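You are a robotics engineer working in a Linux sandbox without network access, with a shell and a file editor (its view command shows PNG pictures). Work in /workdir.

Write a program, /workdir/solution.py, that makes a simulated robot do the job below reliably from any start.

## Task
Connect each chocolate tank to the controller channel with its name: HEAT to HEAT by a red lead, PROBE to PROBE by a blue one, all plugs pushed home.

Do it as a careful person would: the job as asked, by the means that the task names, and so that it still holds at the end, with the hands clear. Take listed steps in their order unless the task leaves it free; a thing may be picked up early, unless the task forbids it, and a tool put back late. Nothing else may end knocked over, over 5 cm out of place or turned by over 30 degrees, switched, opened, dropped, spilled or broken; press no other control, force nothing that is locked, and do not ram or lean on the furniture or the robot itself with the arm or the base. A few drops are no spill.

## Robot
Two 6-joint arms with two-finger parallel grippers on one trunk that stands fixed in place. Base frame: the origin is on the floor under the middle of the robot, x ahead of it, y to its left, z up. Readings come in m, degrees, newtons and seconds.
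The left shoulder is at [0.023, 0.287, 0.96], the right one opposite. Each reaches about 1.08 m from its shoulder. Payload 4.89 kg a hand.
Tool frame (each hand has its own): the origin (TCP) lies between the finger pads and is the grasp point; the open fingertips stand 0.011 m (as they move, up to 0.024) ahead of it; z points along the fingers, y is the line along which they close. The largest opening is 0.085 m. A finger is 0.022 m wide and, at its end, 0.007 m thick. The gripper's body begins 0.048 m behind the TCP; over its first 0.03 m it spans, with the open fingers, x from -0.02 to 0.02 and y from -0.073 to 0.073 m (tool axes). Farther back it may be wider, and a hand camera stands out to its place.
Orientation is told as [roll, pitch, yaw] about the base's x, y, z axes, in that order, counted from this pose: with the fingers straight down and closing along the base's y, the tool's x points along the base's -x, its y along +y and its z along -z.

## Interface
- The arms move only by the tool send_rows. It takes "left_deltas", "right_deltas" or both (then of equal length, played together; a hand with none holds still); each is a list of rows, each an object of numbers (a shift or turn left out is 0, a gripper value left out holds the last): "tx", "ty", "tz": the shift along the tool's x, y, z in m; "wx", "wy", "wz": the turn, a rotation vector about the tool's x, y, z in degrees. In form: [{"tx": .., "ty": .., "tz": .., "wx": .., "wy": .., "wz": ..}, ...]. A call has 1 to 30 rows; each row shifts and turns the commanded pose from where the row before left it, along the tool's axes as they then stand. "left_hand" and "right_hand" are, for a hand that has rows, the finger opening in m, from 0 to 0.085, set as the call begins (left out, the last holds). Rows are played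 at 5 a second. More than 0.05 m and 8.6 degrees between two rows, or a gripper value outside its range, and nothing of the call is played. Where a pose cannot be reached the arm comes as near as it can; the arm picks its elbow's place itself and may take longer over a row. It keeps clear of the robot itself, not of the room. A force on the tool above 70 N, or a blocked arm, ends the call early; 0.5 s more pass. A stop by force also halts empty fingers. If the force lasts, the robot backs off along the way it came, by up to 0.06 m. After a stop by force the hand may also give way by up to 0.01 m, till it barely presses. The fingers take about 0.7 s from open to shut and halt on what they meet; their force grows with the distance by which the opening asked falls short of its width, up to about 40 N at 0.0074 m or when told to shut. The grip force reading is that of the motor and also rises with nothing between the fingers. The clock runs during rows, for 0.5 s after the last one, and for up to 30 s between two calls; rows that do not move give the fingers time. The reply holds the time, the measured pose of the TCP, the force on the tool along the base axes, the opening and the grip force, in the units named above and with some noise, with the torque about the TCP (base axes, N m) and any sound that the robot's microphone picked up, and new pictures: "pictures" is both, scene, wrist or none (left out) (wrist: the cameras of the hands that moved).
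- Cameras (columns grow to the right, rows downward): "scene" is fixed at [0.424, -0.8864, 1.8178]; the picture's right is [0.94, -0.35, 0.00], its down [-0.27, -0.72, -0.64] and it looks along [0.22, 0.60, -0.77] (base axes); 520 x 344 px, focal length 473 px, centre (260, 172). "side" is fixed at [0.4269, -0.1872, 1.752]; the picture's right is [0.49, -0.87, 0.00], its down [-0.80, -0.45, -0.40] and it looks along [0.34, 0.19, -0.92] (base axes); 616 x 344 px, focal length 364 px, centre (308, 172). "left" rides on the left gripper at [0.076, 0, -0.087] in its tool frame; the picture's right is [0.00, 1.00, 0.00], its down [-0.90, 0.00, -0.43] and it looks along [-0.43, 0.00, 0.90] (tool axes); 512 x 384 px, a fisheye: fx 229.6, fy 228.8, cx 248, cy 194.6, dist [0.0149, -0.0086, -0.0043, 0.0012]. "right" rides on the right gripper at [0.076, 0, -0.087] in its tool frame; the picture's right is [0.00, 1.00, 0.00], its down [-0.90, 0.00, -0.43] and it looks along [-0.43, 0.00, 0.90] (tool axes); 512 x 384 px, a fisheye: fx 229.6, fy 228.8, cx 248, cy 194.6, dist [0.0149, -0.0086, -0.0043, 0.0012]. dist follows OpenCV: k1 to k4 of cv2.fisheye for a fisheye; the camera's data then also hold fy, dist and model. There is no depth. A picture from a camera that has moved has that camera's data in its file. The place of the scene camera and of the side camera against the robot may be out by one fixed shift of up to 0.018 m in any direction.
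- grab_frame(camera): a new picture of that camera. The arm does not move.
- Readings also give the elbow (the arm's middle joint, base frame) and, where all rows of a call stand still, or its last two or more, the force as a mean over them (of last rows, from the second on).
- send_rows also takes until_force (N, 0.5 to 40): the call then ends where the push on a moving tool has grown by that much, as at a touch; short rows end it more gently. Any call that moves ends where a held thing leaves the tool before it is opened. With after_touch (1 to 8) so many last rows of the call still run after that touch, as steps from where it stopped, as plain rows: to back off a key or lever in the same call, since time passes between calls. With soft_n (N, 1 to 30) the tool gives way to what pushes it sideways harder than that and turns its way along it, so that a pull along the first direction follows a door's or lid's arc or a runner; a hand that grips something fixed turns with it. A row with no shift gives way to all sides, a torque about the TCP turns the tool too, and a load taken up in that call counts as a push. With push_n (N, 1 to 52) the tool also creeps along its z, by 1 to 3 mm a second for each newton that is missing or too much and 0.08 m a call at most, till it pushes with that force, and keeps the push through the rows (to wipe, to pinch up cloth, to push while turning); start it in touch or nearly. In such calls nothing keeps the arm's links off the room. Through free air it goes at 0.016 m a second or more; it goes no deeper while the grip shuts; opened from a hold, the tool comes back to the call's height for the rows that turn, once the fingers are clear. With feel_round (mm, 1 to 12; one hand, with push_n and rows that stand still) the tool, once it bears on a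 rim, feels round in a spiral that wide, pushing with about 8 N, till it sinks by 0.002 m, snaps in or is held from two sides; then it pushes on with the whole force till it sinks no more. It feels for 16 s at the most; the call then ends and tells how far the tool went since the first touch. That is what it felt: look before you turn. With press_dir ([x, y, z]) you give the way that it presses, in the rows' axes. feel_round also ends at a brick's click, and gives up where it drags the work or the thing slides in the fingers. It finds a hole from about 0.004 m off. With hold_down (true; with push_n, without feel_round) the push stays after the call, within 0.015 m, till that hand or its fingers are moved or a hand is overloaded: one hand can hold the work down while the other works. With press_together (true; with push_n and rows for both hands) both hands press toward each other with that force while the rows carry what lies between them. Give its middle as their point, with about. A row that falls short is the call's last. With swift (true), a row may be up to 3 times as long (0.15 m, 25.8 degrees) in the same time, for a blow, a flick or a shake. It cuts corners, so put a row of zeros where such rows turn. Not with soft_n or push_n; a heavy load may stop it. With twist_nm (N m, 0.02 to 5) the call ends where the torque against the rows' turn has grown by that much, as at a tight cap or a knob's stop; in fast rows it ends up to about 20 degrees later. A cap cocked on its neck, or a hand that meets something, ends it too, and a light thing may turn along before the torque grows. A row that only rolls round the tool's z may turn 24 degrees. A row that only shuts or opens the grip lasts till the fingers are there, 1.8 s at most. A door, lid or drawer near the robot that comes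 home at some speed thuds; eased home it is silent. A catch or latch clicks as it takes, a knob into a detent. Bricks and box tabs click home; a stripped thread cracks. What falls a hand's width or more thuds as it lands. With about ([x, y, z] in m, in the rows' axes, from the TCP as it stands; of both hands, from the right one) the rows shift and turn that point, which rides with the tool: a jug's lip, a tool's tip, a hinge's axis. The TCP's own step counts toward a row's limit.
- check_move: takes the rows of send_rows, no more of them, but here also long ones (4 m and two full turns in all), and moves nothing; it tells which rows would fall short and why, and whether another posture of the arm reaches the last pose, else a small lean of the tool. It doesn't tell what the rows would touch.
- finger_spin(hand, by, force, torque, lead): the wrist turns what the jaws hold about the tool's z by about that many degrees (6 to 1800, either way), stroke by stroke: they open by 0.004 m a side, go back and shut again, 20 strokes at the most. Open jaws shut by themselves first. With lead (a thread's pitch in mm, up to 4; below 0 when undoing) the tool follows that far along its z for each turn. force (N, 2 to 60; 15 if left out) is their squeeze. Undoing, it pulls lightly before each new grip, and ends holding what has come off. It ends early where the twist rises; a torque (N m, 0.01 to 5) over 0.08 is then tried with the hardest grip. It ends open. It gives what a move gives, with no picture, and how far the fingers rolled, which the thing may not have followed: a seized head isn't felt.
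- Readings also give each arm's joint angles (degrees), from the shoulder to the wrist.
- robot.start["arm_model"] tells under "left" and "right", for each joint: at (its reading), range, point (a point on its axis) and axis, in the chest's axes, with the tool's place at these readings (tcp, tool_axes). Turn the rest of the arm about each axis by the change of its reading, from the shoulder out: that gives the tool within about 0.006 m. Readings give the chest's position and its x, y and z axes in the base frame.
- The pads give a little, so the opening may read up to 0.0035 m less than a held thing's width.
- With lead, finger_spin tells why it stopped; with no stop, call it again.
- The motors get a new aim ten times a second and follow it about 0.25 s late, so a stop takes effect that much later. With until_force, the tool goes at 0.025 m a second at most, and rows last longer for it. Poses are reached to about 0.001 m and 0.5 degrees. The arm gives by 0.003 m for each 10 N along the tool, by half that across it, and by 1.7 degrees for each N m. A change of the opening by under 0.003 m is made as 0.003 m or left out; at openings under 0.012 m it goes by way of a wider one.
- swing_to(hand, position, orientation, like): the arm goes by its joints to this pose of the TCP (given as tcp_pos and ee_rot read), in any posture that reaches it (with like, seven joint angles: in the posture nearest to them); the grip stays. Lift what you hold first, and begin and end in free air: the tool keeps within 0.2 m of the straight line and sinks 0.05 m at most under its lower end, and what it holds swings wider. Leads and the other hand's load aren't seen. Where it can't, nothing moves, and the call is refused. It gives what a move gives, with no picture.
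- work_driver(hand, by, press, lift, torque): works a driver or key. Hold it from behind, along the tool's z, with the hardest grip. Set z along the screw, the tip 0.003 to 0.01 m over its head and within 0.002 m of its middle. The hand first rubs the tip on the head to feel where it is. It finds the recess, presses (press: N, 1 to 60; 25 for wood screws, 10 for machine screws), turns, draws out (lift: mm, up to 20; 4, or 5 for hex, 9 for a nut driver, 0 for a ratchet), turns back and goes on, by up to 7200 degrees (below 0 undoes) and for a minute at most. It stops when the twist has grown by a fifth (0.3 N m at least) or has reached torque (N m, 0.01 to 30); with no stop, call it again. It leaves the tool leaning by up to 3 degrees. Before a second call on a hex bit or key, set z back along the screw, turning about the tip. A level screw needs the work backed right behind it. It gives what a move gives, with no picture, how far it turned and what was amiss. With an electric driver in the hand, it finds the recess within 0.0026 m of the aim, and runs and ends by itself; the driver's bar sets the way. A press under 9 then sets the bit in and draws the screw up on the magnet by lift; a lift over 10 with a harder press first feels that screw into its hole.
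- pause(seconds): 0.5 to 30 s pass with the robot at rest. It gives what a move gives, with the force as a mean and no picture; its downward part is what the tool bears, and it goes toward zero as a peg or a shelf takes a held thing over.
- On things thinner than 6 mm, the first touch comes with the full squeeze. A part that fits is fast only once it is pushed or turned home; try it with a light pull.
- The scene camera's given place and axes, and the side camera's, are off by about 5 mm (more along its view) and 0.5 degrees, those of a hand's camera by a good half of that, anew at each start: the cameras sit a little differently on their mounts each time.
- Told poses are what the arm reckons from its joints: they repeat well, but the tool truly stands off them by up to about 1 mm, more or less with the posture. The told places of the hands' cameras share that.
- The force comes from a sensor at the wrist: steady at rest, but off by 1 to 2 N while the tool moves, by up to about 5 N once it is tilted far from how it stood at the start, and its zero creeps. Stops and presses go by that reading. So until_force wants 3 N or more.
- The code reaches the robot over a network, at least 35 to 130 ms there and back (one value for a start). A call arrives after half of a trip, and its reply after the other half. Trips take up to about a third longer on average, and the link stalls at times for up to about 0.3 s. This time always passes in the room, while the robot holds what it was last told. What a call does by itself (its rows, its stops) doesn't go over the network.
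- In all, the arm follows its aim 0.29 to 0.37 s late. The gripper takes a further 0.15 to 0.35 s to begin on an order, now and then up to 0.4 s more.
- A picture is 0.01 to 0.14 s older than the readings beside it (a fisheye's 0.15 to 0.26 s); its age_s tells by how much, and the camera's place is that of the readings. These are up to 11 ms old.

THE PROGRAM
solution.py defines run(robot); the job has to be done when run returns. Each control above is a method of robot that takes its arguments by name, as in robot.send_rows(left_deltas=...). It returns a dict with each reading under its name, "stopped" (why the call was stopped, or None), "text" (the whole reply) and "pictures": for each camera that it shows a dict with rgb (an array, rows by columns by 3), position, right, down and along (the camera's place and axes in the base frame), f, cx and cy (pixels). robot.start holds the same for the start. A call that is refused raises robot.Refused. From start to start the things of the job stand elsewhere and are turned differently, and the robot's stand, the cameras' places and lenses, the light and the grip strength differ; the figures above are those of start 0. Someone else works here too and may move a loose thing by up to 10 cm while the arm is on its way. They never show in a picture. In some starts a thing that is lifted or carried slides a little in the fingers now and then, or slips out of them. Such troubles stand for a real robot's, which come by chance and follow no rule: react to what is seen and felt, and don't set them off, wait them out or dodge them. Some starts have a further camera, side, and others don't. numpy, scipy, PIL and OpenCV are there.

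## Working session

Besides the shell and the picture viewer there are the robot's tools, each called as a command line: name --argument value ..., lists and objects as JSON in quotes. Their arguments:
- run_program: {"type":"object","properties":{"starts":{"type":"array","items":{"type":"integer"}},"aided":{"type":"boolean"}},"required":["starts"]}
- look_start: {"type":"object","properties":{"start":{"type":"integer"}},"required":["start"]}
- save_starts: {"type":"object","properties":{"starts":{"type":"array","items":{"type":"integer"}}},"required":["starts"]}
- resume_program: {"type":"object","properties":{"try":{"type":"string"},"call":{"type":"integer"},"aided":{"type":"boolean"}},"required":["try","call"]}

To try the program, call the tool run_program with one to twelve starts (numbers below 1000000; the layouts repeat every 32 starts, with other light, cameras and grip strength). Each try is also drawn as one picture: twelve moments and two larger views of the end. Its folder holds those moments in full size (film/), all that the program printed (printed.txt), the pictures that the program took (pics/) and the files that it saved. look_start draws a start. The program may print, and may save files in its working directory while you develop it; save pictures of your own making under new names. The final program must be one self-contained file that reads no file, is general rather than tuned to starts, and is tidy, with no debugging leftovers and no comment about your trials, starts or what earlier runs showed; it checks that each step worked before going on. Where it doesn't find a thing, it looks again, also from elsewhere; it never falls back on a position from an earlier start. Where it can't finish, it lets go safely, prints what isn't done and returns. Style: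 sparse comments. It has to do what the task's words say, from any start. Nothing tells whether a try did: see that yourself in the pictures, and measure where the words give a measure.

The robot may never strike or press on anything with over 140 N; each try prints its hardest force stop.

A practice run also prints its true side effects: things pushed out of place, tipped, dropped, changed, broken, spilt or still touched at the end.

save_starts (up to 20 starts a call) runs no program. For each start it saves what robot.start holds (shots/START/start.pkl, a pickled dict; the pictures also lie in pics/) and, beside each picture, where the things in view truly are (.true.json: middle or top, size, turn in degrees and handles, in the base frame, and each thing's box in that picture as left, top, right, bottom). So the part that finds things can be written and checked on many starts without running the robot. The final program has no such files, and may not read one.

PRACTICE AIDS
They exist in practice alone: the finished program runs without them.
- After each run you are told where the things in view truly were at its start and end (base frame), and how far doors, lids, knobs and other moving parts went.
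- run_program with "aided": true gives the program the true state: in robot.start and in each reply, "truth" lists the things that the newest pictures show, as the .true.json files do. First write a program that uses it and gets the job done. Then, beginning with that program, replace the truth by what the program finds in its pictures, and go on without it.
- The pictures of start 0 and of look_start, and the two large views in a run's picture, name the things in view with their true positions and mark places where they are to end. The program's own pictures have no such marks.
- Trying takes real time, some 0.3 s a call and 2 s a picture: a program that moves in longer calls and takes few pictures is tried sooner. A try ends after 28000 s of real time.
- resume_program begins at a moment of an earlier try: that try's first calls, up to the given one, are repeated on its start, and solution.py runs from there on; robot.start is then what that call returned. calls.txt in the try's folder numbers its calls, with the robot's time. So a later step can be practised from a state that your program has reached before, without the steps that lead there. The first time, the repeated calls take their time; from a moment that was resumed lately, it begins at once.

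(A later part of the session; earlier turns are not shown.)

View /workdir/tmp/panels_c.png

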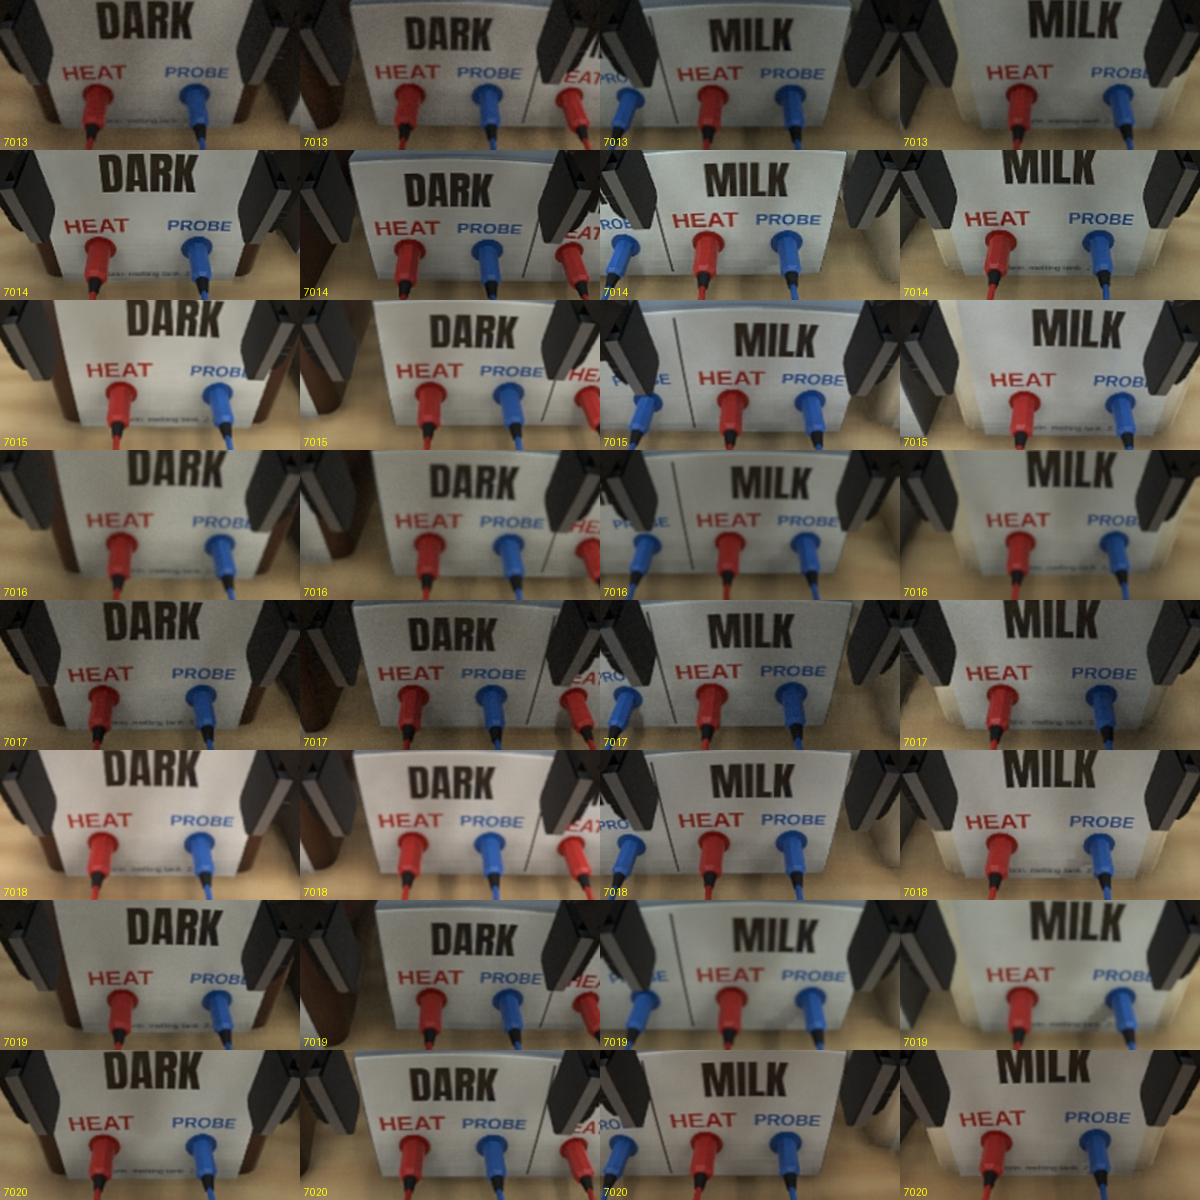

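View /workdir/tmp/panels_d.png

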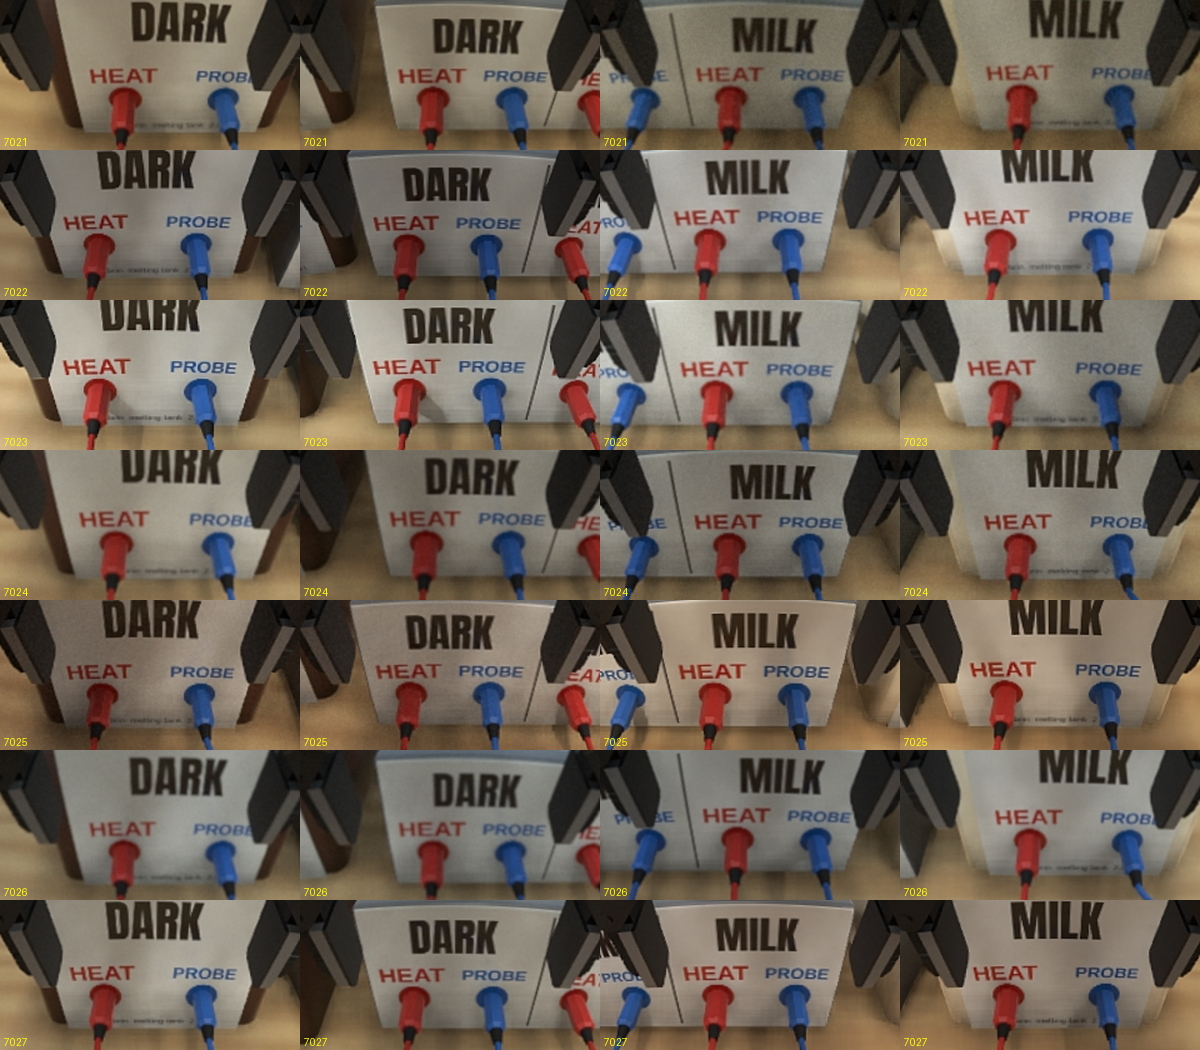

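View /workdir/tmp/panels_e.png

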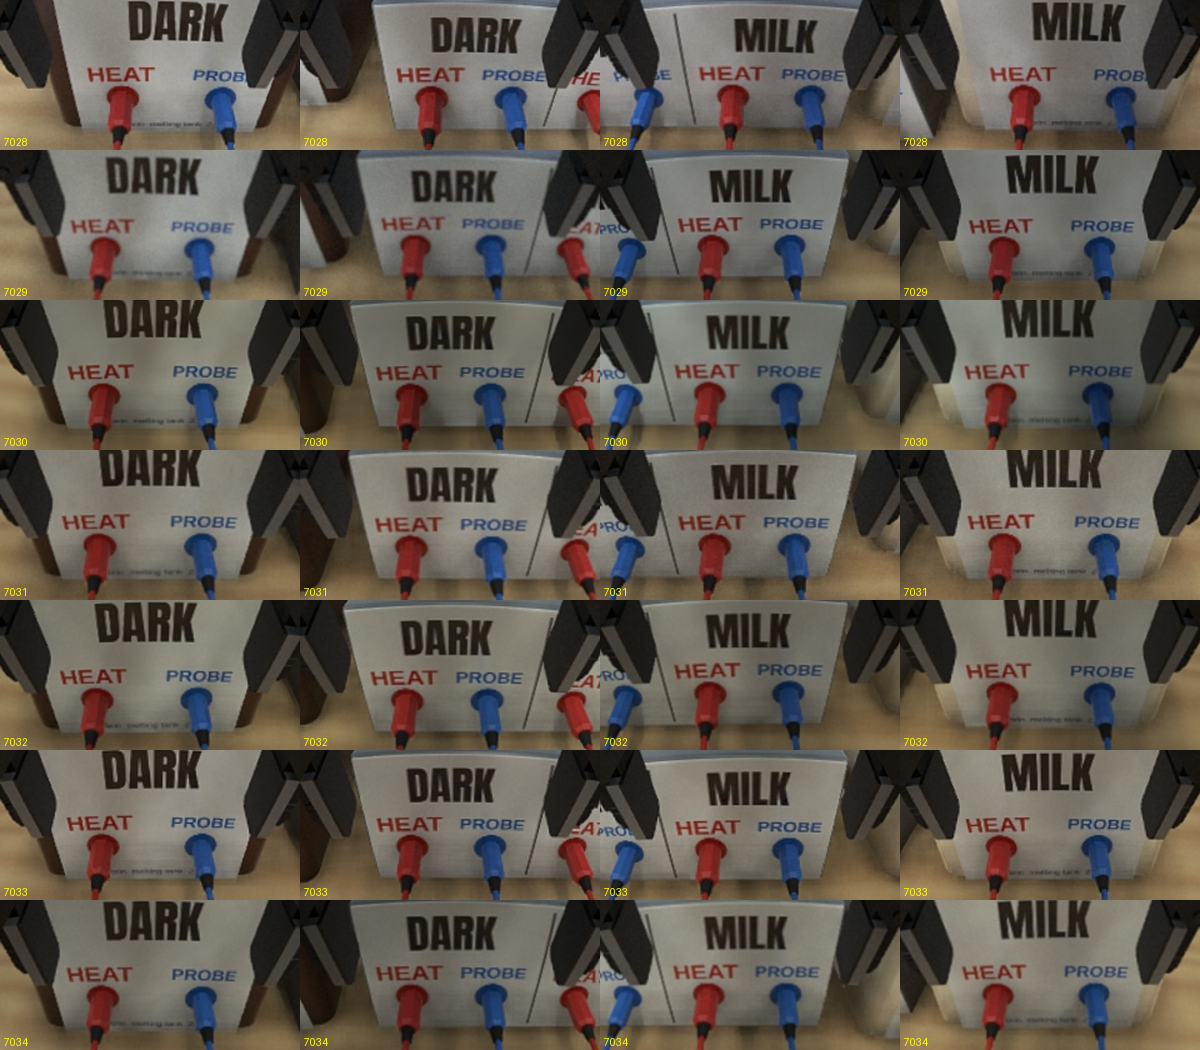

